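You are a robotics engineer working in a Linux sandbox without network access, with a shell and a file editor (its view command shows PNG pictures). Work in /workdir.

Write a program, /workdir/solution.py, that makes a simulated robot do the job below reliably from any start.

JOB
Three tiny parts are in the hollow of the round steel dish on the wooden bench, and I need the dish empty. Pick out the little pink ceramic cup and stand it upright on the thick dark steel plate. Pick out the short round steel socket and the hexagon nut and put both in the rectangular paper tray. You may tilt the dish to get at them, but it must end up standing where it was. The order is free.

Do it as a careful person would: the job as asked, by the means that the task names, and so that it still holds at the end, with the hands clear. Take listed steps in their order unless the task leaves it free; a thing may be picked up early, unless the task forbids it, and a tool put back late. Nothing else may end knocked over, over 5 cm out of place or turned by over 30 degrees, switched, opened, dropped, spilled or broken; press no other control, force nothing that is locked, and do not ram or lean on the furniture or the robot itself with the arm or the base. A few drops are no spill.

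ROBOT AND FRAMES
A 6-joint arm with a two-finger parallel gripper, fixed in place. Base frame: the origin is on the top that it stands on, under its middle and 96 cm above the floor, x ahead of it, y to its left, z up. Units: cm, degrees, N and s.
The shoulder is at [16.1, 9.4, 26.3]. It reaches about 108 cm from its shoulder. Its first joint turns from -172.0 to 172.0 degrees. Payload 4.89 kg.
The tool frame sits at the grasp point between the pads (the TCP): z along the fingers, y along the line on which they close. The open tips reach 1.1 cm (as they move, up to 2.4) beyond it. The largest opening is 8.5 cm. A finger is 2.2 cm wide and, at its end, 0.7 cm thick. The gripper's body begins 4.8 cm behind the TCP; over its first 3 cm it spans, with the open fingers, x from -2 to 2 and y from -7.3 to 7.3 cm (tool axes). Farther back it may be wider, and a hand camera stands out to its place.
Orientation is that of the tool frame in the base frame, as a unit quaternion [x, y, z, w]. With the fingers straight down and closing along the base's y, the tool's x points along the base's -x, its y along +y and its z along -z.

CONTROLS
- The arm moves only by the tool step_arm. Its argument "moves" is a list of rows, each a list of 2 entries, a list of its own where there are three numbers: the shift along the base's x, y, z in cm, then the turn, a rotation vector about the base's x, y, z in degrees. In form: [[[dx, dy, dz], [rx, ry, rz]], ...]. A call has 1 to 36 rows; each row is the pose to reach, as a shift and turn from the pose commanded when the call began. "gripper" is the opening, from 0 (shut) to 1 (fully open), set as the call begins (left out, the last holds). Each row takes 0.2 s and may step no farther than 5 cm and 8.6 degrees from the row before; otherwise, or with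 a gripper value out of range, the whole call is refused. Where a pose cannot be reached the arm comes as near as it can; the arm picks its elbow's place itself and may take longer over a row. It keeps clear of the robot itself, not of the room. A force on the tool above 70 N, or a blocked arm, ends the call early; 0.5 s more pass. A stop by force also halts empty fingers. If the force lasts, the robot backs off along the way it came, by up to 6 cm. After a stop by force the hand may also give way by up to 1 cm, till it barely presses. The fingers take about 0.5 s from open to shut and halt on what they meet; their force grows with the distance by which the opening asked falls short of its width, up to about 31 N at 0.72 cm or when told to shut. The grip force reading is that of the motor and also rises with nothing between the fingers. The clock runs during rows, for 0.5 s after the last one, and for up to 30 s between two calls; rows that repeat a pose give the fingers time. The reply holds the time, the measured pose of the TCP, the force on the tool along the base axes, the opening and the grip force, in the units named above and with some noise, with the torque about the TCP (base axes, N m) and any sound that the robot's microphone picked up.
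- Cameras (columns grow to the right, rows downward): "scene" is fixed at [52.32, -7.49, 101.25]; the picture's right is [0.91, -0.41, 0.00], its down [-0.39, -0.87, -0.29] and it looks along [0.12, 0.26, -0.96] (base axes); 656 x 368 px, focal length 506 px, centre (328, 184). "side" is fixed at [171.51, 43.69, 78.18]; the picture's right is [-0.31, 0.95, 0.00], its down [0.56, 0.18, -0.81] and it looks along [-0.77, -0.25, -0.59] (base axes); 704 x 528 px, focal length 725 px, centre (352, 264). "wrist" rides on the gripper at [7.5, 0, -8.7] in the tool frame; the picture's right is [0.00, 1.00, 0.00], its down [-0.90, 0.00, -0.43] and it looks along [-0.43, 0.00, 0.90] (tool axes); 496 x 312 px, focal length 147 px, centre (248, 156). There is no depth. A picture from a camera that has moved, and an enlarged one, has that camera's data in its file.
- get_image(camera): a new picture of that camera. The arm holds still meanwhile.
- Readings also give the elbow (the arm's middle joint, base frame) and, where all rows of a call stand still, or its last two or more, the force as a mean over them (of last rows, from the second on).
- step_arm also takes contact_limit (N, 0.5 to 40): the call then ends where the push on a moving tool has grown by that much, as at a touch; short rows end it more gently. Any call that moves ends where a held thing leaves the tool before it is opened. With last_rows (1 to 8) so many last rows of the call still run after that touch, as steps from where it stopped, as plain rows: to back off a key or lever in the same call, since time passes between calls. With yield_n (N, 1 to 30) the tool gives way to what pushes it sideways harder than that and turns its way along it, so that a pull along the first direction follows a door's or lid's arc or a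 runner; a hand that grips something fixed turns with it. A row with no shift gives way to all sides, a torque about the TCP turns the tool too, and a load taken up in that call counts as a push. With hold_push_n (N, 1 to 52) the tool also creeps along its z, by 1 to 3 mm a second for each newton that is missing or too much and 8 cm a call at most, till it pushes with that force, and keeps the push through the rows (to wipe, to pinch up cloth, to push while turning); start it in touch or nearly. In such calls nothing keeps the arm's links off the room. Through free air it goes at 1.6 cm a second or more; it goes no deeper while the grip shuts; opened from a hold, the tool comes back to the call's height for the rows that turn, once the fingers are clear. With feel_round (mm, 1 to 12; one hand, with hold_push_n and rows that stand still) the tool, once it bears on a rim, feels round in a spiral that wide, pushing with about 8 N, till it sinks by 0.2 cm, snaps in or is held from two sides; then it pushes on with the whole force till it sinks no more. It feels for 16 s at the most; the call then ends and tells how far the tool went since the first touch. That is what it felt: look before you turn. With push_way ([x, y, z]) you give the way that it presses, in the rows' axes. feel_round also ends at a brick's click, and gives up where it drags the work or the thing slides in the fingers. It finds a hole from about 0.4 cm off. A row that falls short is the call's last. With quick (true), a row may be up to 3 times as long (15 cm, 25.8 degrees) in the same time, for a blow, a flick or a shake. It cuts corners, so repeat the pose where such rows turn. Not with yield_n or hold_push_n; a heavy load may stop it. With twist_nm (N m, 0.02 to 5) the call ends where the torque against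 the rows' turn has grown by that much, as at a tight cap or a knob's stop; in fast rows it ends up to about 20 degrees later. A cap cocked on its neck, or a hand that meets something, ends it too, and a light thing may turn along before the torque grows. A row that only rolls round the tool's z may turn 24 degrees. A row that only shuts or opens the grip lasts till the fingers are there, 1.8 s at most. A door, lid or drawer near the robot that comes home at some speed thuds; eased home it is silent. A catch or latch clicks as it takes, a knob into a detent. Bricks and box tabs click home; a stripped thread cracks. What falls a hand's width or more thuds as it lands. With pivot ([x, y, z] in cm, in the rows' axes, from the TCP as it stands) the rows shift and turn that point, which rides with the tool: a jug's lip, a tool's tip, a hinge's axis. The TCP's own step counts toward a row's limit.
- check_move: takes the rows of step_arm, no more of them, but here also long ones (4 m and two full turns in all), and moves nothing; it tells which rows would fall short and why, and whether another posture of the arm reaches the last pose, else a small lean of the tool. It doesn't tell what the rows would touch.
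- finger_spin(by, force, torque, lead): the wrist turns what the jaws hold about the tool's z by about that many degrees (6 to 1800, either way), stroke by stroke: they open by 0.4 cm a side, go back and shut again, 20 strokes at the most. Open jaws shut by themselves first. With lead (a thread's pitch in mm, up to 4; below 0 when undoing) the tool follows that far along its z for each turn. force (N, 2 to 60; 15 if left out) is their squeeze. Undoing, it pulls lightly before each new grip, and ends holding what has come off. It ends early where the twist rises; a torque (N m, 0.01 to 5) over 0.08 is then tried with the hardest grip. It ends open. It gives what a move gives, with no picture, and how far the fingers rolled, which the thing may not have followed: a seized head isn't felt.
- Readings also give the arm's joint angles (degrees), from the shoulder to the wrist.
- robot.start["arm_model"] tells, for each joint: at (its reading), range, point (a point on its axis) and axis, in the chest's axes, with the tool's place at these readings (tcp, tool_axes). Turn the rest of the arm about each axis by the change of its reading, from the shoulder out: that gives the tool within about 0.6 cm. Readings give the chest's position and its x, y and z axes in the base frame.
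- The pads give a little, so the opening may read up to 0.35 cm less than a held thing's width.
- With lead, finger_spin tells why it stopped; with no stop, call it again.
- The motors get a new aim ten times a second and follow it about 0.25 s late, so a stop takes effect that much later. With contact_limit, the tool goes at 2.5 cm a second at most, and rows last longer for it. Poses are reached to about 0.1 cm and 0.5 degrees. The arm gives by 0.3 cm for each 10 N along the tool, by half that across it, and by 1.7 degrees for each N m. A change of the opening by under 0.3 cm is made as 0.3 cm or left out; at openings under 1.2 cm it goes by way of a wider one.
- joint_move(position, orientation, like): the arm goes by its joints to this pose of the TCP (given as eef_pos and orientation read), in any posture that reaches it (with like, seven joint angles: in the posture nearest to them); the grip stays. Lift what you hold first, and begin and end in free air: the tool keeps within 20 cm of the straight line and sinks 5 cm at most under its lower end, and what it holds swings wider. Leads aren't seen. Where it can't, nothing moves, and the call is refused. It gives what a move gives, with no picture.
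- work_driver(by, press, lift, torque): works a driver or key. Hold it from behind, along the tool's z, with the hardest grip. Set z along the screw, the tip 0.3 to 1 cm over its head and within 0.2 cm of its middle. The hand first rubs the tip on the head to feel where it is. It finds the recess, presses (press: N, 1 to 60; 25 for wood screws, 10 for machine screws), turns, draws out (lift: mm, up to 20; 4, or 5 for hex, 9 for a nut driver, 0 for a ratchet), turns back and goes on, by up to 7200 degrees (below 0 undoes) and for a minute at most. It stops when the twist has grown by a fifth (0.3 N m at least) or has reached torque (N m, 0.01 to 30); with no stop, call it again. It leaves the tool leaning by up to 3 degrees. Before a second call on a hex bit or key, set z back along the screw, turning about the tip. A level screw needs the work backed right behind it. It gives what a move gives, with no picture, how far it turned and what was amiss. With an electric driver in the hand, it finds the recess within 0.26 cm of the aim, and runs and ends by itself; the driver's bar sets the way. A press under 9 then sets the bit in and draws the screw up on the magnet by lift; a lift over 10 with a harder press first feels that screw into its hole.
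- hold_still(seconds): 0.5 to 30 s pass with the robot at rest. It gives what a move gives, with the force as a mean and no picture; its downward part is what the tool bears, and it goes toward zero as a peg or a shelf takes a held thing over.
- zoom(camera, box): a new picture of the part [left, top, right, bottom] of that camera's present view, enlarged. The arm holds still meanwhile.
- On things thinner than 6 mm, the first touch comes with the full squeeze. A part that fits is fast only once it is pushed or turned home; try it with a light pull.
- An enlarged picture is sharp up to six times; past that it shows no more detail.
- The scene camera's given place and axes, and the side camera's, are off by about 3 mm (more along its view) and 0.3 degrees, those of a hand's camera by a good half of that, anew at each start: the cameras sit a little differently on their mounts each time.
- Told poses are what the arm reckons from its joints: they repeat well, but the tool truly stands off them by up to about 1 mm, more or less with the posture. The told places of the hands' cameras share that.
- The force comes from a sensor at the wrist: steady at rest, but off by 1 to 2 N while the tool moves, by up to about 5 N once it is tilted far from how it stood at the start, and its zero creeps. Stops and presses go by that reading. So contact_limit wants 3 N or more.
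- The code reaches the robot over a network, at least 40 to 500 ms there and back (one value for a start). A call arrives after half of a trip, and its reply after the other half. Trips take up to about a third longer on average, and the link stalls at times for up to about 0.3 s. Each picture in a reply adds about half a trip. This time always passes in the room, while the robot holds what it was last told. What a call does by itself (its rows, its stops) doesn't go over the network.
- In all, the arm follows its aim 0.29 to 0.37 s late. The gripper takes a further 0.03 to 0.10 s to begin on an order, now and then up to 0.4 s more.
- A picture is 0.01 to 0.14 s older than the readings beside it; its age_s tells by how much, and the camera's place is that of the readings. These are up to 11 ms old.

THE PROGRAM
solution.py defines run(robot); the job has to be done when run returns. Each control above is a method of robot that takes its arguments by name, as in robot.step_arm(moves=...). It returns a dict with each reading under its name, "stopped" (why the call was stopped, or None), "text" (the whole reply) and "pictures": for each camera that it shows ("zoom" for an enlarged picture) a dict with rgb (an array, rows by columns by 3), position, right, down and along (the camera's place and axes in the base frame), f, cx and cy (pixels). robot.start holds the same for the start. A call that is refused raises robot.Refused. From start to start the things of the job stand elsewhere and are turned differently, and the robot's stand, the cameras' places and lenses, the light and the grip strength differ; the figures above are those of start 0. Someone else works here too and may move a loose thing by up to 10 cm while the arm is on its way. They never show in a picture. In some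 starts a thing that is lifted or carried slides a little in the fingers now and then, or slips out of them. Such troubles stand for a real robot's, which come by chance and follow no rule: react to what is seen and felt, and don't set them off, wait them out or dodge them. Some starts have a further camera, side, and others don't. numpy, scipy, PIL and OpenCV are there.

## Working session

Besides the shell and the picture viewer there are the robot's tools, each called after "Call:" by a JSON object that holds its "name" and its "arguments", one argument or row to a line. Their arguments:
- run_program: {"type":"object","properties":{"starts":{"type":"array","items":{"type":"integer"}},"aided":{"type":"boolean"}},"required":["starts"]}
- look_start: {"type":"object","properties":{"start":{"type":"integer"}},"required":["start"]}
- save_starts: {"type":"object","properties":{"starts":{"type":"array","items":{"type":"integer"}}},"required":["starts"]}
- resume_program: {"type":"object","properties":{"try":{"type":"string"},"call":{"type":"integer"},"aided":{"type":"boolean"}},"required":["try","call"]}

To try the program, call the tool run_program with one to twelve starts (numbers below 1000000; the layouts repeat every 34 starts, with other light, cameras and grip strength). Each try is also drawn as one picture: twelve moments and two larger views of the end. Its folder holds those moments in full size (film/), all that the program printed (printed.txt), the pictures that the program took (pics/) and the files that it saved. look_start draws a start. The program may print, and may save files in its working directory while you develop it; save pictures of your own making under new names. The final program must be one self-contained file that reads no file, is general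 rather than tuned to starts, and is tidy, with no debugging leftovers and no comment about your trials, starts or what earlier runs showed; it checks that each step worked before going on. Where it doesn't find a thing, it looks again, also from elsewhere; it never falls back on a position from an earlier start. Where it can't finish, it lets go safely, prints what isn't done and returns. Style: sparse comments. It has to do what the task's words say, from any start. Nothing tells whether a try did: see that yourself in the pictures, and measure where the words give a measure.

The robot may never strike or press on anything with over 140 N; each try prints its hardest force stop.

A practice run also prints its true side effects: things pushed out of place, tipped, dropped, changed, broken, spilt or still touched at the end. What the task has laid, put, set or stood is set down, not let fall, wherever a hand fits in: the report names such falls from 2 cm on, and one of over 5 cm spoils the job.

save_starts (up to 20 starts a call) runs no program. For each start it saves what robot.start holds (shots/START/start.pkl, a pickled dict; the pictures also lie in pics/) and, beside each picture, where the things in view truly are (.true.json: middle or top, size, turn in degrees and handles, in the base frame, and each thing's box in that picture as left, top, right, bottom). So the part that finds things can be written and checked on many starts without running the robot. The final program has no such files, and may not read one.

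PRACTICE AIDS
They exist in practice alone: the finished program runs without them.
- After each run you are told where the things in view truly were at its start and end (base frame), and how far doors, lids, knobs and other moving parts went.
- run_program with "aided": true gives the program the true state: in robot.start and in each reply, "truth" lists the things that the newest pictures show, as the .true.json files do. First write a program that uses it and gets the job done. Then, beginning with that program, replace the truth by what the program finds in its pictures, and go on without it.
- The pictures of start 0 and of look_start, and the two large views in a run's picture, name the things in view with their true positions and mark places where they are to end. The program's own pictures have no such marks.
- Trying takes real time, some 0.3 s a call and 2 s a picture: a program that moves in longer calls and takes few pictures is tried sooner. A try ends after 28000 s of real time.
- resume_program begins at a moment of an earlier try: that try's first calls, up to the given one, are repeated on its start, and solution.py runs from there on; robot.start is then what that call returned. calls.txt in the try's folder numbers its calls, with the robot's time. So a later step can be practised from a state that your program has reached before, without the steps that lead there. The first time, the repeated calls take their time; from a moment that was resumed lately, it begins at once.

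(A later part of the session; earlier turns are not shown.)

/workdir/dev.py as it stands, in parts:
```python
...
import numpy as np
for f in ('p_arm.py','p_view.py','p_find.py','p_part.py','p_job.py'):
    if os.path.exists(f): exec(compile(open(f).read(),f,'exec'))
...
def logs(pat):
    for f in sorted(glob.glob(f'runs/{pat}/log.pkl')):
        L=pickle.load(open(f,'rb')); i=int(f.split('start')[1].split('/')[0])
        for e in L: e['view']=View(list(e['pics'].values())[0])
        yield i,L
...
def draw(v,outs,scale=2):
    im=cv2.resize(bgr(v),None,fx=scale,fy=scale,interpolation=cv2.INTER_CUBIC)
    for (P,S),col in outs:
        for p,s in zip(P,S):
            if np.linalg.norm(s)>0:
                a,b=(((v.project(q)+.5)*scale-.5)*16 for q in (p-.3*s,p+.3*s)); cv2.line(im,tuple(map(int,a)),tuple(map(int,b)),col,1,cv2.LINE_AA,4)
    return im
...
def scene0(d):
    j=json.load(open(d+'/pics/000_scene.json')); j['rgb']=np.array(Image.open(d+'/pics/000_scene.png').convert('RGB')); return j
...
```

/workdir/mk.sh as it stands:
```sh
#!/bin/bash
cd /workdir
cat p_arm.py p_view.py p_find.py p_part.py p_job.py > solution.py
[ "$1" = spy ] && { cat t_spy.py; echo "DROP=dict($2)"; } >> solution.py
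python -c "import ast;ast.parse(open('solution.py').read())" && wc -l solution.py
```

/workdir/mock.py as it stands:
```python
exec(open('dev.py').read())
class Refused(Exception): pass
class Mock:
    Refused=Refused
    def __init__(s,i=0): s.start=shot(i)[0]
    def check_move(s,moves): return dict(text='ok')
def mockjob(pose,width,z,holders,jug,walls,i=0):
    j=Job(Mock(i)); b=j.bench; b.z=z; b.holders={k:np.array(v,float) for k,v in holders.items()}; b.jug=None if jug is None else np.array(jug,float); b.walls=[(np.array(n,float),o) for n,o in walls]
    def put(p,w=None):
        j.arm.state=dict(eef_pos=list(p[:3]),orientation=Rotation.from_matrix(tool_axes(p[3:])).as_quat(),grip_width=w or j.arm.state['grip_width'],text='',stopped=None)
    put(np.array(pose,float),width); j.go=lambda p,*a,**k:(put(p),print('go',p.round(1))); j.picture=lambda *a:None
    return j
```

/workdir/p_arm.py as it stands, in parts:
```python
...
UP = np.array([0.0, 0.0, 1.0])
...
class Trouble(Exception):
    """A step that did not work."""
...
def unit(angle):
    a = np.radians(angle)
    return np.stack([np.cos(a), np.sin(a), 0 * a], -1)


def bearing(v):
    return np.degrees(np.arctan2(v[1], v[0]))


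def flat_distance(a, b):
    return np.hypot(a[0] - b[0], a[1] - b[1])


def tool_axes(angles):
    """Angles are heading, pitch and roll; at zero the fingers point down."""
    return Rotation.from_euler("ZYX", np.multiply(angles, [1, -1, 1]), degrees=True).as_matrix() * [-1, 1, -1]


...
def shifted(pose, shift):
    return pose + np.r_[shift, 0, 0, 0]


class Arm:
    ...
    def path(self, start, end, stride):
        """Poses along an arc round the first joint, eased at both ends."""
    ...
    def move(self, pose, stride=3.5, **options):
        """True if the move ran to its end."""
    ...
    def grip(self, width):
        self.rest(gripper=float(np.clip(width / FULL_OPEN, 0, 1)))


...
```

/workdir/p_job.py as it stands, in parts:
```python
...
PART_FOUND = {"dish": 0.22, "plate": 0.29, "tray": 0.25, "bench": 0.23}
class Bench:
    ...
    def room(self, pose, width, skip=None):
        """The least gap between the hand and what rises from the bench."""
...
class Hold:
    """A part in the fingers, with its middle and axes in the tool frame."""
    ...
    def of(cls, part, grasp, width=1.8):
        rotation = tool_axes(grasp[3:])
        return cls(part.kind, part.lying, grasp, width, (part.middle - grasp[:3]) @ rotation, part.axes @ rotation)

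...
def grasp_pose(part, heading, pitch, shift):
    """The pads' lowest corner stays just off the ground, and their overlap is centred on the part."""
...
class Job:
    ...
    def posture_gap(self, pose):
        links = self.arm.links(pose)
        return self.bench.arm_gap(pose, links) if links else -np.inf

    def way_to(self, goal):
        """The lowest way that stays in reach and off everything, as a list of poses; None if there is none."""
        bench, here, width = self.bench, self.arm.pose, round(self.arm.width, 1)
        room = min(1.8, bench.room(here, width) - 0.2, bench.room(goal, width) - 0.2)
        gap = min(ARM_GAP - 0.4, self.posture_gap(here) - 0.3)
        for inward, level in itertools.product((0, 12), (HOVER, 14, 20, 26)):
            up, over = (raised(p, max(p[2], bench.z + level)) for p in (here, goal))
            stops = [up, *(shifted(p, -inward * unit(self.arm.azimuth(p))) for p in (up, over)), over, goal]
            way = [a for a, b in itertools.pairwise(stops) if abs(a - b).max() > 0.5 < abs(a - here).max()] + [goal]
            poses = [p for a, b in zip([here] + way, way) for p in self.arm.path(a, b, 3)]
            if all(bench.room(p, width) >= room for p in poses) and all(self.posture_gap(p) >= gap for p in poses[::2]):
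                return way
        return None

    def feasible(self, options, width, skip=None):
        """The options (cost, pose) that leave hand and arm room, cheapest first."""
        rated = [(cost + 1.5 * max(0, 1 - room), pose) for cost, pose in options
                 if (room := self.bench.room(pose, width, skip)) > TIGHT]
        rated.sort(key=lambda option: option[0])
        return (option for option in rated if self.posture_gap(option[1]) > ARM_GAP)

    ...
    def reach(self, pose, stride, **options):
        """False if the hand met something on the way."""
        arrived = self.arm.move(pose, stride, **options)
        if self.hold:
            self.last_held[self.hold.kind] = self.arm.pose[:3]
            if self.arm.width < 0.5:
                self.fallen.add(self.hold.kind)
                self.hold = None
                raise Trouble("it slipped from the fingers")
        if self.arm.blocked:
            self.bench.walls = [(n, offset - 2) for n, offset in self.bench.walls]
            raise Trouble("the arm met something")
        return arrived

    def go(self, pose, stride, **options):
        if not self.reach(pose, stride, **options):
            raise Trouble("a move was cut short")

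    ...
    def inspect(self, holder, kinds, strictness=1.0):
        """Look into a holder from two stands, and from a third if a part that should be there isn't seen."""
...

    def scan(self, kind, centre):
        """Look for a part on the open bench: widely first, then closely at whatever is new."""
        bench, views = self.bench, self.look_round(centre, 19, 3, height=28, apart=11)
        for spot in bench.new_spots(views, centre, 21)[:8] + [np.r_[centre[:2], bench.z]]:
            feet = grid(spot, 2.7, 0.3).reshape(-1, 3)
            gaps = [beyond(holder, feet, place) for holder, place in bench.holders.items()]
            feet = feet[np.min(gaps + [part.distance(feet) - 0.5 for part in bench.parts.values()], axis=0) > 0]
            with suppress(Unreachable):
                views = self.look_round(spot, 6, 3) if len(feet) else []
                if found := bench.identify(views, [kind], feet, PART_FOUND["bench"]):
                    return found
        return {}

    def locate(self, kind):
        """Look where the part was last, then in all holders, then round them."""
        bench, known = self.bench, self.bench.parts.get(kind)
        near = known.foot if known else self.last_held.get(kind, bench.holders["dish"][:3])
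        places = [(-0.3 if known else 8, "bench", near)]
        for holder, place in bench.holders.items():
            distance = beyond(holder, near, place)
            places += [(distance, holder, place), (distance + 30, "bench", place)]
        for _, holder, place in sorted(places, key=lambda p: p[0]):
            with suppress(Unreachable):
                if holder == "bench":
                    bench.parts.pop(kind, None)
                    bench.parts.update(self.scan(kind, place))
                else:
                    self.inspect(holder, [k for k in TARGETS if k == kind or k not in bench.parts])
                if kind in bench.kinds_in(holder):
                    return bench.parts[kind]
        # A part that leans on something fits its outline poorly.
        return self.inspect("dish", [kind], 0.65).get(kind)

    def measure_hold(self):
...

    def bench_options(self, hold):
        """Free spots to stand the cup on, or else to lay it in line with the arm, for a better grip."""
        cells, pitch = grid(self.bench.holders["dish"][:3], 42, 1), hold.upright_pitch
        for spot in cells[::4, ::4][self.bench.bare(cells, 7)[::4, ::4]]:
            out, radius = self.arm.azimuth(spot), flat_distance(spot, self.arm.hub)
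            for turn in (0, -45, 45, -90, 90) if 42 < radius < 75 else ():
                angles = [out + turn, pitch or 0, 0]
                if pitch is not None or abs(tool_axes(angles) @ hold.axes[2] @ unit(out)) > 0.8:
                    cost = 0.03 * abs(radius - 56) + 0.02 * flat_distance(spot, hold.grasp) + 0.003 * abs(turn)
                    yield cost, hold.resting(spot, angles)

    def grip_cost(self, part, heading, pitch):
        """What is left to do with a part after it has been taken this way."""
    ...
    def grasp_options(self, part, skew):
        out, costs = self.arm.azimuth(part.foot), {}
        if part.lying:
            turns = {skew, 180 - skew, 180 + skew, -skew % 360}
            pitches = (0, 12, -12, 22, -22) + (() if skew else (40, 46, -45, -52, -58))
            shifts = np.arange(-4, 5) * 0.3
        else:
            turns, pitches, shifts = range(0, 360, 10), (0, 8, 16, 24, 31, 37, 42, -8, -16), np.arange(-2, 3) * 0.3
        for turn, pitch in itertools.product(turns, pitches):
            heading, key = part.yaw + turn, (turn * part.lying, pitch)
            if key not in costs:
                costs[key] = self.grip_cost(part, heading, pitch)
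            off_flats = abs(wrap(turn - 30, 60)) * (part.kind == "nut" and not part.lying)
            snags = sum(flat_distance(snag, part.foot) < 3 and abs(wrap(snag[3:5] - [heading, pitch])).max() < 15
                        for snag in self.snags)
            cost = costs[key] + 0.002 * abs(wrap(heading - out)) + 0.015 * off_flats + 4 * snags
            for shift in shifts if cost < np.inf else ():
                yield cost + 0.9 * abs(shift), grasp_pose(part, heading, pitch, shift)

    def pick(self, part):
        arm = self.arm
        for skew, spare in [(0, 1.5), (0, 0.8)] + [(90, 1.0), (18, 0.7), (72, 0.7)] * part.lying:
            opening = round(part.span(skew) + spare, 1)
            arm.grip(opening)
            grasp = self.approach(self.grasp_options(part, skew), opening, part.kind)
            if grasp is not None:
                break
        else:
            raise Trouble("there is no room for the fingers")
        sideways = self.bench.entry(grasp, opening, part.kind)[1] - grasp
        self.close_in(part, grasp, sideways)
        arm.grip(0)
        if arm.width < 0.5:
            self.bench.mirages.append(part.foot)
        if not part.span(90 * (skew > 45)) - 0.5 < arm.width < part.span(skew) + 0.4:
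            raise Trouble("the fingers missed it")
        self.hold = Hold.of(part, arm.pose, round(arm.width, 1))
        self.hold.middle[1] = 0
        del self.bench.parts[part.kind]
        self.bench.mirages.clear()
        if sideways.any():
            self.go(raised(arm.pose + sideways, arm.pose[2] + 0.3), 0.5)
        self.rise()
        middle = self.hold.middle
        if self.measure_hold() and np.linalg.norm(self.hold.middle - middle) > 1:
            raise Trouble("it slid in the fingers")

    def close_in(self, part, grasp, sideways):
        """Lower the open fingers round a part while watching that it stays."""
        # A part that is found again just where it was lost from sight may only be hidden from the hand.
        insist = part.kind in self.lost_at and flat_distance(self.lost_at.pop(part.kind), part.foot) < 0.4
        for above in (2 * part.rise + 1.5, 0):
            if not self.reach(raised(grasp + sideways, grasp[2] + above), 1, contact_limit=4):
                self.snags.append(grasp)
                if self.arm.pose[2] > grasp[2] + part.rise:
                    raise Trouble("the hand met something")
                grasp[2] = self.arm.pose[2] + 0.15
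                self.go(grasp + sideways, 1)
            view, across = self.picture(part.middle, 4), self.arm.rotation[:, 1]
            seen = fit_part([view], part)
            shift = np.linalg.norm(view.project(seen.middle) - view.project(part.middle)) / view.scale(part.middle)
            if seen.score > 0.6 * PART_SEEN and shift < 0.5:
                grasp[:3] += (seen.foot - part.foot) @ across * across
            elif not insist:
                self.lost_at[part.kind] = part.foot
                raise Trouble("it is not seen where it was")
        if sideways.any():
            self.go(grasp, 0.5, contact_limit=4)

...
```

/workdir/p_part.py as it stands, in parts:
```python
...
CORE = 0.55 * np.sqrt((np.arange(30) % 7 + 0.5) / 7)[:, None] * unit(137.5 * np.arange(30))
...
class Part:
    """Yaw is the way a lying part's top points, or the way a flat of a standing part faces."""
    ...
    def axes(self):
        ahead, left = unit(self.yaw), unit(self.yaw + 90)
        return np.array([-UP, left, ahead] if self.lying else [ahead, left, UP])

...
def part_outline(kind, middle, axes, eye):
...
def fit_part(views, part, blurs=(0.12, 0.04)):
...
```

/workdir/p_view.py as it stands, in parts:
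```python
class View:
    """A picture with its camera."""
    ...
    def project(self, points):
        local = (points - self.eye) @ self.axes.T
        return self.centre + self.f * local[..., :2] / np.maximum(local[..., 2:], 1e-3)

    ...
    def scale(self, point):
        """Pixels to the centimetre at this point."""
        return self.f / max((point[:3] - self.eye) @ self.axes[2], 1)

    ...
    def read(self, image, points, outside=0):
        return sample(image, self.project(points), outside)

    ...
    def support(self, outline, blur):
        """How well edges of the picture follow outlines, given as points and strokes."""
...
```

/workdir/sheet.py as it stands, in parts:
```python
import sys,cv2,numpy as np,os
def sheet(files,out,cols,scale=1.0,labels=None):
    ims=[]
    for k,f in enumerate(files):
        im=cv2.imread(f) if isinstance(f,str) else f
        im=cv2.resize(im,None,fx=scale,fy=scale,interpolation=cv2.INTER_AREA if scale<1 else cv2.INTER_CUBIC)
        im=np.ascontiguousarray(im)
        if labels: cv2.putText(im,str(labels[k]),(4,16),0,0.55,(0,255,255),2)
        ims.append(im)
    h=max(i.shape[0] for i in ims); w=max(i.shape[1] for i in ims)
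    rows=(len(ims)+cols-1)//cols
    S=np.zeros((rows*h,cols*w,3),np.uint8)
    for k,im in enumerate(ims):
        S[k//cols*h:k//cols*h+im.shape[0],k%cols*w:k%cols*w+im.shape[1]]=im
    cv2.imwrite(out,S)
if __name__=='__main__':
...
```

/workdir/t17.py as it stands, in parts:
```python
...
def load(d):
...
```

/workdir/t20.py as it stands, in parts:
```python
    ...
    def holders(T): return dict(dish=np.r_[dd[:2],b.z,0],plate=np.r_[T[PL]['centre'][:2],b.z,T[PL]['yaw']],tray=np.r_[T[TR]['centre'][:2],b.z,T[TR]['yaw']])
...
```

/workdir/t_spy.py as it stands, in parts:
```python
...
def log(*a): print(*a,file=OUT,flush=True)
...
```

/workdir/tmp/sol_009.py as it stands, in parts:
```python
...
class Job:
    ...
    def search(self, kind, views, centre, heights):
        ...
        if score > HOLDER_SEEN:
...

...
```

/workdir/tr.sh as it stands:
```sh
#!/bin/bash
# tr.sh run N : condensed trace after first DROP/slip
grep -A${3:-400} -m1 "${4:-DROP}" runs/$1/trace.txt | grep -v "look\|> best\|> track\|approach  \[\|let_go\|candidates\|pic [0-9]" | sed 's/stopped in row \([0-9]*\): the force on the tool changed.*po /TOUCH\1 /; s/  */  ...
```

```bash
cd /workdir && ./tr.sh 023_start350 300 | grep "cup\|put/approach\|measure_hold\|pick/grip.* 1\.[6-9]\|approach None" | grep -v "socket\|nut\|fit_part" | cut -c1-150 | head -60; echo; grep "cup\|new_spots\|None" runs/023_start351/trace.txt | cut -c1-230 | head -24
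```

```text
SLIDE ceramic nozzle put/approach [-0.07 -0.03 0.54] [4.82 1.38 8.71] at [53.8, -20.4, 1.8] tilt 64 w 0.0
36 63.0 put/approach [57.08, -24.22, 10.5] [-33. -0. 0.] [-0.7, 1.0, -0.3] 0.0 dropped [4.82 1.38 8.71] 64
 > inspect ['plate'] {'cup': 'cup(0.37 [ 53.79 -20.36 1.24] y149 L)'} 5.8s
 > scan ['cup'] {'cup': 'cup(0.29 [ 5.359e+01 -2.020e+01 4.000e-02] y323 L)'} 6.8s
 > approach ['cup'] [52.81, -19.61, 2.94, 323.14, 22.0, 0.0] 0.5s
 > scan ['cup'] {'cup': 'cup(0.30 [ 5.361e+01 -2.021e+01 4.000e-02] y323 L)'} 6.2s
 > approach ['cup'] [52.83, -19.62, 2.94, 322.9, 22.0, 0.0] 0.7s
101 141.0 pick/grip [52.83, -19.65, 3.17] [-37. 22. 0.] [-0.9, 0.9, -0.7] 1.77 
 > measure_hold 2.13 0.6s
 > approach None 0.0s
105 147.6 put/approach [43.86, -39.55, 10.51] [-47. -0. -0.] [-0.1, 0.6, 0.3] 1.77 [-0.63 0.01 1.71] 86
125 179.4 pick/grip [44.2, -15.9, 4.15] [-26. -0. 0.] [-1.4, -0.1, 0.2] 1.89 
 > measure_hold 0.0 0.4s
129 186.6 put/approach [38.69, 7.14, 10.48] [-10. 0. -0.] [-0.4, -0.2, -0.3] 1.89 [-0.11 -0.01 1.28] 0
 > measure_hold 0.0 0.3s
157 228.3 pick/grip [38.6, -14.52, 4.0] [ 9. -0. -0.] [-0.5, 0.0, 0.6] 1.6 
 > measure_hold . 0.0s
160 234.4 put/approach [35.39, 8.02, 10.53] [-10. 0. -0.] [-1.0, 0.3, 0.3] 1.6 [-0.01 -0.01 2.13] 0
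 > measure_hold . 0.0s
 > scan ['cup'] {'cup': 'cup(0.55 [ 4.430e+01 -3.995e+01 4.000e-02] y314 L)'} 8.0s
 > approach ['cup'] [44.1, -39.74, 2.7, 313.88, 0.0, 0.0] 0.5s
199 292.8 pick/grip [44.17, -39.67, 2.71] [-46. -0. 0.] [0.0, 0.2, 0.4] 1.77 
 > measure_hold 0.0 0.7s
 > approach None 0.0s
203 297.3 put/approach [43.94, -39.66, 10.52] [-46. -0. -0.] [-0.4, 0.5, -0.2] 1.77 [-0.36 0.03 1.82] 90
 > scan ['cup'] {'cup': 'cup(0.52 [ 4.408e+01 -3.981e+01 4.000e-02] y313 L)'} 6.8s
 > approach ['cup'] [43.88, -39.59, 2.7, 313.46, 0.0, 0.0] 0.4s
235 339.3 pick/grip [43.85, -39.56, 2.72] [-46. 0. -0.] [-0.4, 0.1, 1.0] 1.77 
 > measure_hold 0.0 0.3s
 > approach None 0.0s
239 343.3 put/approach [43.84, -39.57, 10.51] [-47. 0. 0.] [0.3, 0.8, 0.0] 1.77 [-0.41 -0.04 1.81] 90
 > scan ['cup'] {'cup': 'cup(0.52 [ 4.408e+01 -3.985e+01 4.000e-02] y313 L)'} 5.4s
 > approach ['cup'] [43.88, -39.64, 2.7, 313.46, 0.0, 0.0] 0.4s
271 383.9 pick/grip [43.86, -39.63, 2.75] [-47. -0. 0.] [-0.2, 0.2, 0.8] 1.77 
 > measure_hold 0.0 0.5s
 > approach None 0.0s
275 388.2 put/approach [43.87, -39.65, 10.51] [-46. -0. 0.] [0.7, 0.1, 0.6] 1.77 [-0.34 -0.01 1.91] 90
 > scan ['cup'] {'cup': 'cup(0.53 [ 4.401e+01 -3.985e+01 4.000e-02] y314 L)'} 6.5s
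 > approach ['cup'] [43.8, -39.63, 2.7, 314.28, 0.0, 0.0] 0.4s
307 430.4 pick/grip [43.87, -39.57, 2.72] [-45. 0. -0.] [-1.1, -0.5, 0.8] 1.77 
 > measure_hold 0.0 0.4s
 > approach None 0.0s
311 434.6 put/approach [43.91, -39.63, 10.56] [-46. 0. 0.] [0.3, 0.2, -0.2] 1.77 [-0.39 0.01 1.76] 88
 > scan ['cup'] {'cup': 'cup(0.51 [ 4.402e+01 -3.987e+01 4.000e-02] y314 L)'} 6.5s
 > approach ['cup'] [43.81, -39.65, 2.7, 313.8, 0.0, 0.0] 0.5s

   > candidates ['cup'] ['cup(0.45 [85.61 21.94 -6.45] y0 U)', 'cup(0.01 [85.47 20.78 -6.45] y0 U)', 'cup(0.07 [85.65 22.62 -6.45] y265 L)', 'cup(0.05 [85.63 22.66 -6.45] y446 L)', 'cup(0.05 [85.88 21.11 -6.45] y282 L)', 'cup(0.04
   > inspect ['dish'] {'cup': 'cup(0.45 [85.61 21.94 -6.45] y0 U)', 'nut': 'nut(0.40 [86.6  17.   -6.45] y30 U)', 'socket': 'socket(0.35 [91.52 19.94 -6.45] y26 U)'} 6.9s
   > approach ['cup'] [85.45, 22.0, -3.41, 340.0, 16.0, 0.0] 3.5s
   > fit_part  cup(0.42 [85.46 22.05 -6.45] y0 U) 0.1s
   > fit_part  cup(0.29 [85.16 22.14 -6.45] y0 U) 0.1s
   > candidates ['cup'] ['cup(0.00 [98.23 22.26 -6.65] y0 U)', 'cup(0.00 [97.88 23.87 -6.65] y0 U)', 'cup(0.06 [98.4  23.11 -6.65] y21 L)', 'cup(0.04 [98.32 23.01 -6.65] y188 L)', 'cup(0.01 [98.54 21.44 -6.65] y99 L)', 'cup(0.04 [
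   > candidates ['cup'] ['cup(-0.00 [87.39 14.2  -6.45] y0 U)', 'cup(-0.00 [88.89 14.2  -6.45] y0 U)', 'cup(0.00 [87.39 14.2  -6.45] y0 L)', 'cup(0.00 [87.39 14.2  -6.45] y180 L)', 'cup(-0.00 [88.89 14.2  -6.45] y0 L)', 'cup(-0.00
   > new_spots  [[110.76, 31.6, -7.85], [87.67, 31.57, -7.85], [118.18, 7.24, -7.85]] 0.2s
   > candidates ['cup'] ['cup(0.00 [108.06  28.9   -7.85] y0 U)', 'cup(0.00 [109.56  28.9   -7.85] y0 U)', 'cup(0.00 [108.06  28.9   -7.85] y0 L)', 'cup(-0.00 [108.06  28.9   -7.85] y180 L)', 'cup(0.00 [109.56  28.9   -7.85] y0 L)
   > candidates ['cup'] ['cup(0.00 [84.97 28.87 -7.85] y0 U)', 'cup(-0.00 [86.47 28.87 -7.85] y0 U)', 'cup(0.00 [84.97 28.87 -7.85] y0 L)', 'cup(0.00 [84.97 28.87 -7.85] y180 L)', 'cup(-0.00 [86.47 28.87 -7.85] y0 L)', 'cup(0.00 [
   > candidates ['cup'] ['cup(0.00 [115.48   4.54  -7.85] y0 U)', 'cup(0.00 [116.98   4.54  -7.85] y0 U)', 'cup(-0.00 [115.48   4.54  -7.85] y0 L)', 'cup(0.00 [115.48   4.54  -7.85] y180 L)', 'cup(0.00 [116.98   4.54  -7.85] y0 L)
   > candidates ['cup'] ['cup(0.20 [96.79 22.54 -7.85] y0 U)', 'cup(0.00 [97.75 24.12 -7.85] y0 U)', 'cup(0.05 [97.29 23.13 -7.85] y301 L)', 'cup(0.05 [97.44 23.28 -7.85] y487 L)', 'cup(0.05 [97.36 21.83 -7.85] y279 L)', 'cup(0.04
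   > scan ['cup'] {} 32.0s
   > new_spots  [[97.24, 22.71, -7.85], [110.95, 31.55, -7.85], [87.83, 31.52, -7.85], [122.05, 29.15, -7.85], [122.48, 31.65, -7.85], [118.26, 7.16, -7.85]] 0.1s
   > candidates ['cup'] ['cup(0.21 [96.69 22.69 -7.85] y0 U)', 'cup(0.02 [98.66 22.17 -7.85] y0 U)', 'cup(0.07 [97.64 23.4  -7.85] y124 L)', 'cup(0.06 [97.55 23.32 -7.85] y304 L)', 'cup(0.06 [98.07 22.29 -7.85] y125 L)', 'cup(0.03
   > candidates ['cup'] ['cup(0.00 [112.11  34.44  -7.85] y0 U)', 'cup(0.00 [108.25  28.85  -7.85] y0 U)', 'cup(0.00 [108.25  28.85  -7.85] y0 L)', 'cup(0.00 [108.25  28.85  -7.85] y180 L)', 'cup(0.00 [109.75  28.85  -7.85] y0 L)'
   > candidates ['cup'] ['cup(0.00 [85.13 28.82 -7.85] y0 U)', 'cup(-0.00 [86.63 28.82 -7.85] y0 U)', 'cup(0.00 [85.13 28.82 -7.85] y0 L)', 'cup(0.00 [85.13 28.82 -7.85] y180 L)', 'cup(0.00 [86.63 28.82 -7.85] y0 L)', 'cup(0.00 [8
   > approach  None 3.6s
   > candidates ['cup'] ['cup(0.00 [119.35  26.45  -7.85] y0 U)', 'cup(0.00 [120.85  26.45  -7.85] y0 U)', 'cup(0.00 [119.35  26.45  -7.85] y0 L)', 'cup(0.00 [119.35  26.45  -7.85] y180 L)', 'cup(0.00 [120.85  26.45  -7.85] y0 L)'
   > approach  None 6.3s
   > candidates ['cup'] ['cup(0.00 [121.96  34.36  -7.85] y0 U)', 'cup(0.00 [119.78  28.95  -7.85] y0 U)', 'cup(0.00 [119.78  28.95  -7.85] y0 L)', 'cup(0.00 [119.78  28.95  -7.85] y180 L)', 'cup(0.00 [121.28  28.95  -7.85] y0 L)'
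   > candidates ['cup'] ['cup(0.00 [115.56   4.46  -7.85] y0 U)', 'cup(0.00 [117.06   4.46  -7.85] y0 U)', 'cup(0.00 [115.56   4.46  -7.85] y0 L)', 'cup(0.00 [115.56   4.46  -7.85] y180 L)', 'cup(0.00 [117.06   4.46  -7.85] y0 L)'
   > candidates ['cup'] [] 0.0s
   > scan ['cup'] {} 65.2s
```

```bash
cd /workdir && cat > t40.py <<'E'
exec(open('dev.py').read())
ims=[]
for i,L in logs('023_start351'):
    p=Part('cup',np.array([96.75,22.6,-7.85]),0,False); n=0
    for k,e in enumerate(L):
        v=e['view']; v.eye+=tool_axes(e['pose'][3:])@e['err']; c=p.middle
        if 'scan' in e['tag'] and v.scale(c)>25 and np.abs(v.project(c)/v.size-.5).max()<.35 and n<6:
            n+=1; q=fit_part([v],p); core=q.middle+CORE*[1,1,2.3]
            print(k,e['pose'].round(),q.foot.round(2),round(q.score,2),v.read(v.pink,core).mean().round(2),v.support(part_outline('cup',q.middle,q.axes,v.eye),.04).round(2))
            im=draw(v,[(part_outline('cup',p.middle,p.axes,v.eye),(0,255,0))],2); u=((v.project(c)+.5)*2).astype(int); h=int(2*3.2*v.scale(c))
            im=np.pad(im,((h,h),(h,h),(0,0)))[u[1]:u[1]+2*h,u[0]:u[0]+2*h]; ims.append(cv2.resize(im,(400,400)))
cv2.imwrite('tmp/a.png',np.vstack([np.hstack(ims[:3]),np.hstack(ims[3:])]))
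E
python t40.py; grep "find_bench\|find_jug\|fit_holder" runs/023_start350/trace.txt | tail -4 | cut -c1-250
```

```text
28 [102.  19.  10.  14.  20.  -0.] [96.79 22.49 -7.85] 0.25 0.79 0.32
29 [100.  27.  10.  14.  20.   0.] [96.78 22.61 -7.85] 0.31 0.85 0.37
30 [94. 30. 10. 14. 20.  0.] [96.73 22.7  -7.85] 0.21 0.69 0.31
34 [98. 19.  8. 14. 10. -0.] [96.68 22.49 -7.85] 0.21 0.62 0.33
35 [96. 27.  8. 14. 10. -0.] [96.69 22.63 -7.85] 0.28 0.75 0.38
36 [90. 30. 13. 14. 10.  0.] [96.68 22.71 -7.85] 0.22 0.67 0.33
   > find_jug  [0.58, [64.92, -43.02, 0.04]] 0.4s
   > fit_holder ['plate'] [0.74, [56.85, -25.17, 0.04, 56.42]] 0.2s
   > find_bench  [[[[0.7, 0.71, 0.0], 37.07], [[-0.71, 0.7, 0.0], 9.22], [[-0.7, -0.71, 0.0], 24.18], [[0.71, -0.7, 0.0], 139.79]], [[[-0.7, -0.71, 0.0], 24.18]]] 0.7s
   > find_jug  [0.61, [64.92, -42.22, 0.04]] 0.7s
```

View /workdir/tmp/a.png

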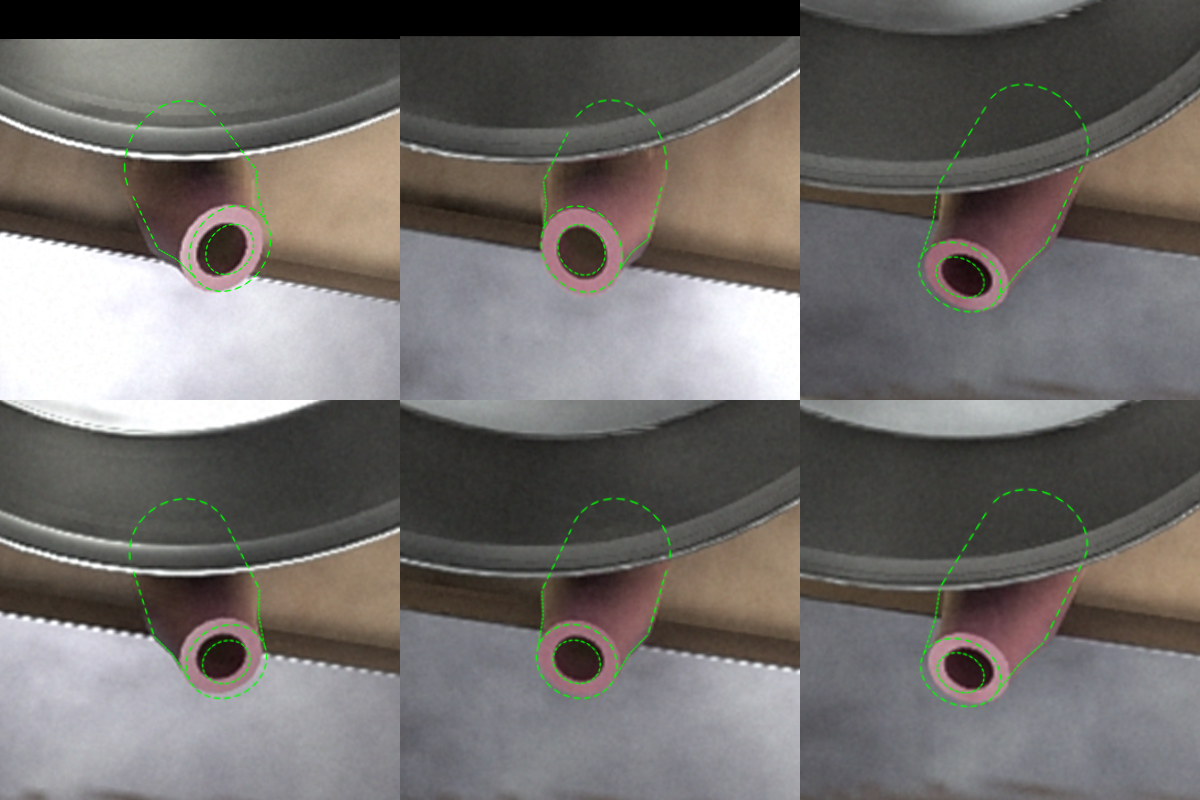

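```bash
cd /workdir && cat > t41.py <<'E'
exec(open('mock.py').read())
j=mockjob([47,-38,14,-46,0,0],3.3,0.04,dict(dish=[42.1,-13.8,.04,0],tray=[37.3,7.7,.04,80],plate=[56.85,-25.17,.04,56.4]),[64.9,-42.2,.04],[([-.7,-.71,0],24.18)])
part=Part('cup',np.array([44.05,-39.85,.04]),313.5,True)
for turn in (0,180):
  for pitch in (40,46,-45,-52,-58):
    g=grasp_pose(part,part.yaw+turn,pitch,0); h=Hold.of(part,g)
    print(turn,pitch,h.upright_pitch,round(j.grip_cost(part,part.yaw+turn,pitch),2),round(j.bench.room(g,3.3),2),round(j.posture_gap(g),2))
E
python t41.py
```

```text
0 40 None 6.8 7.46 6.47
0 46 None 6.92 7.35 4.7
0 -45 45.0 1.0 0.55 -0.32
0 -52 38.000000000000014 1.04 0.28 -1.9
0 -58 31.999999999999993 1.16 0.19 -2.44
180 40 -50.0 0.9 1.06 -inf
180 46 -44.0 1.02 0.46 -inf
180 -45 None 6.9 7.42 4.98
180 -52 None 7.04 7.0 -inf
180 -58 None 7.16 6.25 -inf
```

```bash
cd /workdir && ./tr.sh 023_start353 300 400 "SLIDE socket" | grep -v "nut\|cup" | cut -c1-170 | head -64
```

```text
SLIDE socket put/approach [-0.01 -0.09 1.59] [-0.99 1.35 9.98] at [61.9, 15.0, -7.2] tilt 90 w 0.0
112 178.4 put/approach [61.54, 13.33, 2.77] [25. 0. 0.] [0.3, -0.1, -0.7] 0.0 stopped in row 13: the held thing left the tool; the commanded pose is now the measured on [
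 > inspect ['tray'] {} 4.6s
 > new_spots [[61.8, 15.24, -7.77], [65.1, 25.67, -7.77], [46.24, 23.68, -7.77], [54.49, 30.73, -7.77], [46.69, 0.73, -7.77], [47.32, -4.25, -7.77], [75.62, 31.66, -7.77]
 > scan ['socket'] {'socket': 'socket(0.29 [61.77 15.03 -7.77] y154 L)'} 6.0s
139 209.8 pick/grip [59.32, 23.84, 8.02] [15. 10. 0.] [1.1, 0.1, -0.9] 3.27 
141 212.8 pick/approach [65.03, 13.47, 2.67] [-26. -12. -0.] [0.9, 0.8, -0.6] 3.27 
 > approach ['socket'] [63.19, 14.33, -4.93, 333.72, -12.0, 0.0] 0.1s
142 215.4 pick/close_in [64.91, 13.45, -1.67] [-26. -12. -0.] [0.6, 0.4, -0.8] 3.27 
 > fit_part socket(0.34 [61.79 14.96 -7.77] y153 L) 0.1s
144 218.0 pick/close_in [64.95, 13.32, -4.89] [-26. -12. 0.] [1.0, -0.1, -1.0] 3.27 
 > fit_part socket(0.35 [61.78 14.95 -7.77] y153 L) 0.1s
MOVED paper tray [55.2, 12.1, -5.5] -> [54.8, 12.2, -5.5] tilt 0 in pick/close_in tcp [64.05, 13.91, -4.92]
146 220.1 pick/close_in [64.05, 13.91, -4.92] [-26. -12. 0.] [1.1, 0.2, -1.6] 3.27 stopped in row 5: the force on the tool changed by as much as was asked; the commanded 
 > new_spots [[61.95, 15.16, -7.77], [64.92, 25.83, -7.77], [46.17, 23.73, -7.77], [46.47, 1.08, -7.77], [75.54, 31.95, -7.77], [47.47, -3.97, -7.77]] 0.2s
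 > scan ['socket'] {'socket': 'socket(0.27 [61.79 15.26 -7.77] y157 L)'} 7.4s
168 247.9 pick/grip [59.49, 23.78, 7.92] [15. 10. -0.] [0.8, -0.2, -0.2] 3.27 
170 250.8 pick/approach [64.5, 14.09, 2.72] [-23. -12. -0.] [0.8, 0.0, -1.1] 3.27 
 > approach ['socket'] [62.69, 14.88, -4.93, 337.2, -12.0, 0.0] 0.1s
171 253.5 pick/close_in [64.59, 14.14, -1.63] [-23. -12. 0.] [1.3, 0.9, -1.4] 3.27 
 > fit_part socket(0.31 [61.89 15.19 -7.77] y155 L) 0.1s
173 256.1 pick/close_in [64.48, 14.12, -4.94] [-23. -12. -0.] [0.9, 0.0, -0.6] 3.27 
 > fit_part socket(0.30 [61.85 15.16 -7.77] y156 L) 0.1s
MOVED paper tray [54.8, 12.2, -5.5] -> [54.4, 12.3, -5.5] tilt 0 in pick/close_in tcp [62.7, 14.79, -4.95]
175 258.3 pick/close_in [62.7, 14.79, -4.95] [-23. -12. -0.] [1.3, 0.4, -1.8] 3.27 
176 259.6 pick/grip [62.86, 14.75, -4.52] [-23. -12. 0.] [1.2, -0.1, 8.6] 1.49 
177 261.8 pick [64.55, 14.0, -4.46] [-23. -12. 0.] [-0.7, 1.6, 4.2] 1.43 [ 0.31 -0.06 2.77] 85
SLIDE socket pick/rise [ 0.31 -0.06 2.77] [-6.84 -3.3 8.39] at [67.8, 9.1, -7.1] tilt 90 w 0.0
178 264.2 pick/rise [64.53, 14.0, 2.56] [-23. -12. 0.] [0.7, -0.2, -1.6] 0.0 stopped in row 7: the held thing left the tool; the commanded pose is now the measured one [-
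187 278.7 pick/grip [83.89, 24.85, 6.54] [15. -0. 0.] [0.6, 0.2, -1.3] 3.32 
189 281.8 pick/approach [79.58, 17.21, 2.73] [56. 0. 0.] [1.4, 0.0, -0.4] 3.32 
190 284.5 pick/close_in [79.53, 17.19, -1.66] [56. 0. -0.] [0.9, 0.1, -0.9] 3.32 
192 286.6 pick/close_in [79.65, 17.12, -3.72] [56. -1. -0.] [1.0, 0.0, -0.1] 3.32 
194 288.2 pick/grip [79.65, 17.13, -3.79] [56. -1. -0.] [1.1, 0.4, 0.9] 1.65 
195 290.4 pick/rise [79.68, 17.13, 2.74] [56. -1. -0.] [1.2, -0.1, -1.0] 1.65 [0.13 0. 2.44] 0
 > measure_hold . 0.0s
197 294.3 put/approach [56.67, 13.13, 2.74] [31. -0. -0.] [0.9, 0.2, -1.4] 1.65 [0.06 0.02 2.34] 0
 > measure_hold . 0.0s
200 297.3 put/approach [55.87, 13.28, 2.68] [31. -1. 0.] [1.7, 0.2, -0.4] 1.65 [ 0.07 -0.05 2.28] 0
 > measure_hold . 0.0s
202 301.1 put/set_down [55.89, 13.3, -2.62] [31. -0. -0.] [0.6, 0.2, -0.5] 1.65 [ 0.12 -0.03 2.48] 0
203 304.3 put/set_down/lower_and_open [55.84, 13.31, -4.73] [31. -0. -0.] [1.1, -0.4, 0.3] 1.65 TOUCH13 [ 0.08 -0.07 2.47] 0
204 305.4 put/set_down/lower_and_open [55.84, 13.3, -4.64] [31. -0. -0.] [0.7, 0.2, -0.2] 1.65 [ 0.07 -0.06 2.46] 0
205 306.8 put/set_down/lower_and_open/grip [55.85, 13.3, -4.65] [31. -0. -0.] [0.9, 0.1, -0.5] 2.73 [ 0.08 -0.05 2.55] 0
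206 309.1 put/set_down/withdraw/rise [55.79, 13.3, 2.76] [31. -0. -0.] [0.8, -0.8, -1.5] 2.73 
207 310.7 put/set_down/withdraw/grip [55.79, 13.3, 2.76] [31. -0. -0.] [0.6, -0.5, -1.3] 8.53 
 > new_spots [[67.94, 9.25, -7.77], [64.83, 25.7, -7.77], [75.51, 31.64, -7.77]] 0.1s
 > scan ['socket'] {'socket': 'socket(0.25 [67.47 9.25 -7.77] y106 L)'} 5.3s
238 344.7 pick/grip [66.43, 18.12, 7.96] [ 9. 10. 0.] [0.4, 0.2, 0.6] 3.27 
240 349.0 pick/approach [67.56, 8.92, 2.73] [-74. -12. 0.] [0.1, 0.7, -1.4] 3.27 
 > approach ['socket'] [67.58, 8.88, -4.93, 285.84, -12.0, 0.0] 0.1s
241 351.7 pick/close_in [67.63, 8.88, -1.65] [-74. -12. 0.] [1.2, -0.1, -0.6] 3.27 
 > fit_part socket(0.23 [67.99 9.46 -7.77] y106 L) 0.1s
 > new_spots [[67.81, 9.36, -7.77], [65.22, 25.67, -7.77], [46.77, 23.8, -7.77]] 0.1s
 > scan ['socket'] {'socket': 'socket(0.25 [67.46 9.22 -7.77] y105 L)'} 5.5s
264 378.6 pick/grip [66.37, 18.33, 7.96] [ 9. 10. -0.] [0.7, -0.6, -0.1] 3.32 
266 383.0 pick/approach [67.57, 8.79, 2.72] [-74. -12. 0.] [1.1, 1.2, -1.3] 3.32 
 > approach ['socket'] [67.57, 8.85, -4.93, 285.43, -12.0, 0.0] 0.1s
267 385.6 pick/close_in [67.57, 8.87, -1.64] [-75. -12. 0.] [1.2, -0.1, -1.0] 3.32 
 > fit_part socket(0.23 [67.95 9.46 -7.77] y114 L) 0.1s
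269 388.2 pick/close_in [67.57, 8.86, -4.98] [-75. -12. -0.] [0.6, -0.1, -0.5] 3.32 
 > fit_part socket(0.29 [67.8 9.45 -7.77] y113 L) 0.1s
271 389.9 pick/grip [67.58, 8.86, -4.95] [-75. -12. -0.] [0.7, 0.1, -0.5] 1.97 
272 392.2 pick/rise [67.54, 8.87, 2.72] [-75. -12. -0.] [0.7, 0.6, -1.7] 1.97 [-0.11 -0.04 2.25] 88
```

```bash
cd /workdir && cat > t42.py <<'E'
import glob,re,pickle,numpy as np
rows=[]
for f in sorted(glob.glob('runs/01[1-9]_*/trace.txt')+glob.glob('runs/02*/trace.txt')):
    L=open(f).read().split('\n'); kind=None; z0=None
    for k,l in enumerate(L):
        m=re.search(r"> approach +\['(\w+)'\] \[",l)
        if m: kind=m.group(1)
        m=re.search(r"> fit_part +(\w+)\([\d.-]+ \[ *(\S+) +(\S+) +(\S+) *\] y\S+ (\w)",l)
        if m: foot=float(m.group(4)); ly=m.group(5)
        m=re.match(r"\d+ [\d.]+ pick/grip \[(.*?)\] \[(.*?)\] \[(.*?)\] ([\d.]+)",l)
        if m and kind=='nut' and float(m.group(4))<2.1:
            z=float(m.group(1).split(',')[2]); base=-8 if z<0 else 0
            nxt=' '.join(L[k+1:k+4]); 
            rise=next((x for x in L[k+1:k+4] if 'pick/rise' in x and not x.startswith('SLIDE')),'')
            slip='left the tool' in rise or re.search(r'\] 0\.\d+ ',rise) is not None
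            if abs(foot-base-1.4)<.4: rows.append((round(z-base-1.4,2),slip,f[5:-10],float(m.group(4)),m.group(3)))
rows.sort()
Z=np.array([r[0] for r in rows]); S=np.array([r[1] for r in rows])
print(len(rows))
for a in np.arange(2.3,3.1,.1): m=(Z>=a)&(Z<a+.1); print(round(a,1),m.sum(),S[m].sum())
for r in rows:
    if r[1]: print(r)
E
python t42.py
```

```text
124
2.3 0 0
2.4 0 0
2.5 15 0
2.6 56 3
2.7 43 4
2.8 7 1
2.9 2 0
3.0 0 0
3.1 0 0
(2.63, True, '018_start115', 1.66, '0.0, 0.0, 1.0')
(2.64, True, '019_start309', 1.63, '0.6, 1.3, 1.1')
(2.67, True, '022_start340', 1.63, '-0.3, -0.1, 0.0')
(2.7, True, '019_start301', 1.64, '0.0, 0.0, 0.5')
(2.75, True, '021_start324', 1.63, '-0.3, 0.4, 0.2')
(2.76, True, '022_start324', 1.63, '-0.7, 0.1, 0.4')
(2.77, True, '021_start324', 0.8, '-0.5, -0.6, 1.0')
(2.83, True, '020_start317', 1.65, '0.1, -0.2, 0.8')
```

```bash
cd /workdir && python - <<'E'
def sub(f,a,b):
    s=open(f).read(); assert s.count(a)==1,(f,a,s.count(a)); open(f,'w').write(s.replace(a,b))
J='p_job.py'
sub(J,'''                self.snags.append(grasp)
''','')
sub(J,'''                raise Trouble("it slipped from the fingers")
''','''                raise Trouble("it slipped from the fingers")
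        elif not arrived:
            self.snags.append(pose)
''')
sub(J,'flat_distance(snag, part.foot) < 3','flat_distance(snag, part.foot) < 5')
sub(J,'''        if sideways.any():
            self.go(grasp, 0.5, contact_limit=4)
''','''        if sideways.any():
            self.go(grasp, 0.5, contact_limit=4)
        if part.rise < 1:
            # A low part needs the tips right by the ground, so that is found by touch.
            self.arm.move(shifted(grasp, -0.6 * UP), 0.2, contact_limit=3)
            self.arm.move(shifted(self.arm.pose, 0.25 * UP))
''')
sub(J,'''        """Free spots to stand the cup on, or else to lay it in line with the arm, for a better grip."""''','''        """Free spots to stand the cup on, or else to lay it on for a better grip."""''')
sub(J,'''                if pitch is not None or abs(tool_axes(angles) @ hold.axes[2] @ unit(out)) > 0.8:
''','''                laid = Part("cup", spot, bearing(tool_axes(angles) @ hold.axes[2]), True)
                if pitch is not None or self.can_turn_up(laid):
''')
sub(J,'''    def bench_options(self, hold):''','''    def can_turn_up(self, cup):
        """Whether a lying cup leaves ample room for a grip that is steep enough to stand it up."""
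        steep = [(0, grasp_pose(cup, cup.yaw + turn, pitch, 0)) for turn, pitch in ((0, -52), (180, 46))]
        return any(cost == 0 for cost, _ in self.feasible(steep, 3.3))

    def bench_options(self, hold):''')
sub(J,'''    def scan(self, kind, centre):''','''    def scan(self, kind, centre, strictness):''')
sub(J,'''feet, PART_FOUND["bench"]):''','''feet, strictness * PART_FOUND["bench"]):''')
sub(J,'''        for _, holder, place in sorted(places, key=lambda p: p[0]):
''','''        places.sort(key=lambda p: p[0])
        # A part that leans on something or is half hidden fits its outline poorly.
        for strictness, (_, holder, place) in itertools.product((1, 0.65), places):
''')
sub(J,'''self.scan(kind, place))''','''self.scan(kind, place, 0.65 if kind == "cup" else strictness))''')
sub(J,'''k not in bench.parts])
''','''k not in bench.parts], strictness)
''')
sub(J,'''        # A part that leans on something fits its outline poorly.
        return self.inspect("dish", [kind], 0.65).get(kind)
''','''        return None
''')
E
grep -n "def locate" -A24 p_job.py; cat >> t41.py <<'E'
import time
j.bench.sides=[(np.array(n),o) for n,o in [[[0.7, 0.71, 0.0], 37.07], [[-0.71, 0.7, 0.0], 9.22], [[-0.7, -0.71, 0.0], 24.18], [[0.71, -0.7, 0.0], 139.79]]]
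j.bench.first_views=[View(scene0('runs/023_start350'))]; j.bench.first_holders=j.bench.holders
for turn in (0,180,90):
    h=Hold.of(part,grasp_pose(part,part.yaw+turn,0,0)); t=time.time()
    o=list(j.bench_options(h)); print(len(o),time.time()-t,[(round(c,2),p.round().tolist()) for c,p in itertools.islice(j.feasible(o,2.9),2)])
E
python t41.py | tail -3
```

```text
382:    def locate(self, kind):
383-        """Look where the part was last, then in all holders, then round them."""
384-        bench, known = self.bench, self.bench.parts.get(kind)
385-        near = known.foot if known else self.last_held.get(kind, bench.holders["dish"][:3])
386-        places = [(-0.3 if known else 8, "bench", near)]
387-        for holder, place in bench.holders.items():
388-            distance = beyond(holder, near, place)
389-            places += [(distance, holder, place), (distance + 30, "bench", place)]
390-        places.sort(key=lambda p: p[0])
391-        # A part that leans on something or is half hidden fits its outline poorly.
392-        for strictness, (_, holder, place) in itertools.product((1, 0.65), places):
393-            with suppress(Unreachable):
394-                if holder == "bench":
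395-                    bench.parts.pop(kind, None)
396-                    bench.parts.update(self.scan(kind, place, 0.65 if kind == "cup" else strictness))
397-                else:
398-                    self.inspect(holder, [k for k in TARGETS if k == kind or k not in bench.parts], strictness)
399-                if kind in bench.kinds_in(holder):
400-                    return bench.parts[kind]
401-        return None
402-
403-    def measure_hold(self):
404-        """See how the part sits in the fingers; returns by how much that has changed."""
405-        hold, tcp, rotation = self.hold, self.arm.pose[:3], self.arm.rotation
406-        if hold.kind == "nut":
8 0.20196962356567383 [(np.float64(0.89), [48.0, -56.0, 3.0, -8.0, 0.0, 0.0])]
12 0.1479802131652832 [(np.float64(0.75), [48.0, -56.0, 3.0, -53.0, 0.0, 0.0]), (np.float64(0.85), [52.0, -56.0, 3.0, -50.0, 0.0, 0.0])]
2 0.19608402252197266 [(np.float64(1.02), [48.0, -56.0, 3.0, -143.0, 0.0, 0.0]), (np.float64(2.41), [52.0, -56.0, 3.0, -140.0, 0.0, 0.0])]
```

```bash
cd /workdir && cat > t43.py <<'E'
exec(open('mock.py').read())
import re,ast
from multiprocessing import Pool
def one(d):
    i=int(d.split('start')[1]); tr=open(d+'/trace.txt').read()
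    g=lambda pat:ast.literal_eval(re.findall(pat,tr)[-1])
    sides,walls=g(r'> find_bench  (\[.*\]) '); sc,jug=g(r'> find_jug  (\[.*\]) ')
    H={k:g(r"> fit_holder \['%s'\] (\[.*\]) "%k)[1] for k in ('tray','plate')}; H['dish']=ast.literal_eval(re.findall(r'> best  (\[.*\]) ',tr)[1])[1]
    z=H['dish'][2]; j=mockjob([50,0,14,0,0,0],3.3,z,H,jug if sc>.25 else None,walls); b=j.bench
    b.sides=[(np.array(n),o) for n,o in sides]; b.first_holders=b.holders
    L=pickle.load(open(d+'/log.pkl','rb')); b.first_views=[View(scene0(d))]+[View(list(e['pics'].values())[0]) for e in L if e['tag'].startswith('survey') and 'zoom' not in e['pics']]
    part=Part('cup',b.holders['dish'][:3],0,True); out=[]
    for turn,pitch in ((0,0),(180,0),(90,0),(0,-45),(180,40)):
        h=Hold.of(part,grasp_pose(part,turn,pitch,0)); out.append(len(list(j.feasible(j.bench_options(h),2.9))))
    return i%34,z,out
D={}
for d in sorted(glob.glob('runs/02[0-3]_*')+glob.glob('runs/01[89]_*')):
    if os.path.exists(d+'/log.pkl'): D[int(d.split('start')[1])%34]=d
with Pool(2) as p:
    for r in sorted(p.map(one,D.values())): print(r)
E
OMP_NUM_THREADS=1 python t43.py
```

```text
(0, -7.88, [76, 64, 44, 102, 113])
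(1, -7.99, [93, 109, 83, 118, 112])
(2, -7.87, [119, 125, 90, 161, 150])
(3, -7.95, [157, 162, 146, 158, 151])
(4, -7.86, [127, 132, 116, 142, 140])
(5, -7.92, [109, 125, 97, 125, 117])
(6, -7.86, [135, 135, 103, 169, 147])
(7, -7.91, [106, 106, 98, 108, 110])
(8, -7.94, [56, 47, 37, 85, 101])
(9, -7.98, [160, 163, 125, 195, 178])
(10, 0.04, [31, 66, 38, 94, 45])
(11, -7.85, [122, 117, 95, 147, 158])
(12, 0.03, [26, 51, 35, 88, 46])
(13, -7.77, [62, 53, 39, 105, 112])
(14, 0.05, [34, 72, 50, 98, 55])
(15, -7.97, [71, 65, 48, 95, 100])
(16, -7.83, [78, 72, 51, 117, 122])
(17, -7.93, [165, 169, 155, 167, 162])
(18, 0.16, [137, 115, 150, 104, 139])
(19, -7.91, [93, 102, 83, 109, 105])
(20, -7.93, [137, 134, 104, 166, 170])
(21, -7.86, [117, 133, 99, 145, 143])
(22, -7.89, [84, 99, 64, 136, 133])
(23, 0.12, [20, 28, 14, 65, 39])
(24, -7.9, [123, 129, 106, 154, 150])
(25, -8.05, [115, 133, 90, 161, 143])
(26, -7.92, [115, 124, 98, 135, 128])
(28, -7.92, [125, 132, 111, 153, 150])
(29, 0.09, [29, 53, 29, 78, 44])
(30, 0.13, [49, 97, 62, 125, 58])
(31, -7.93, [101, 107, 86, 116, 119])
(32, -7.97, [153, 159, 134, 155, 153])
```

```bash
cd /workdir && ./mk.sh spy "cup=1"
```

```text
1288 solution.py
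```

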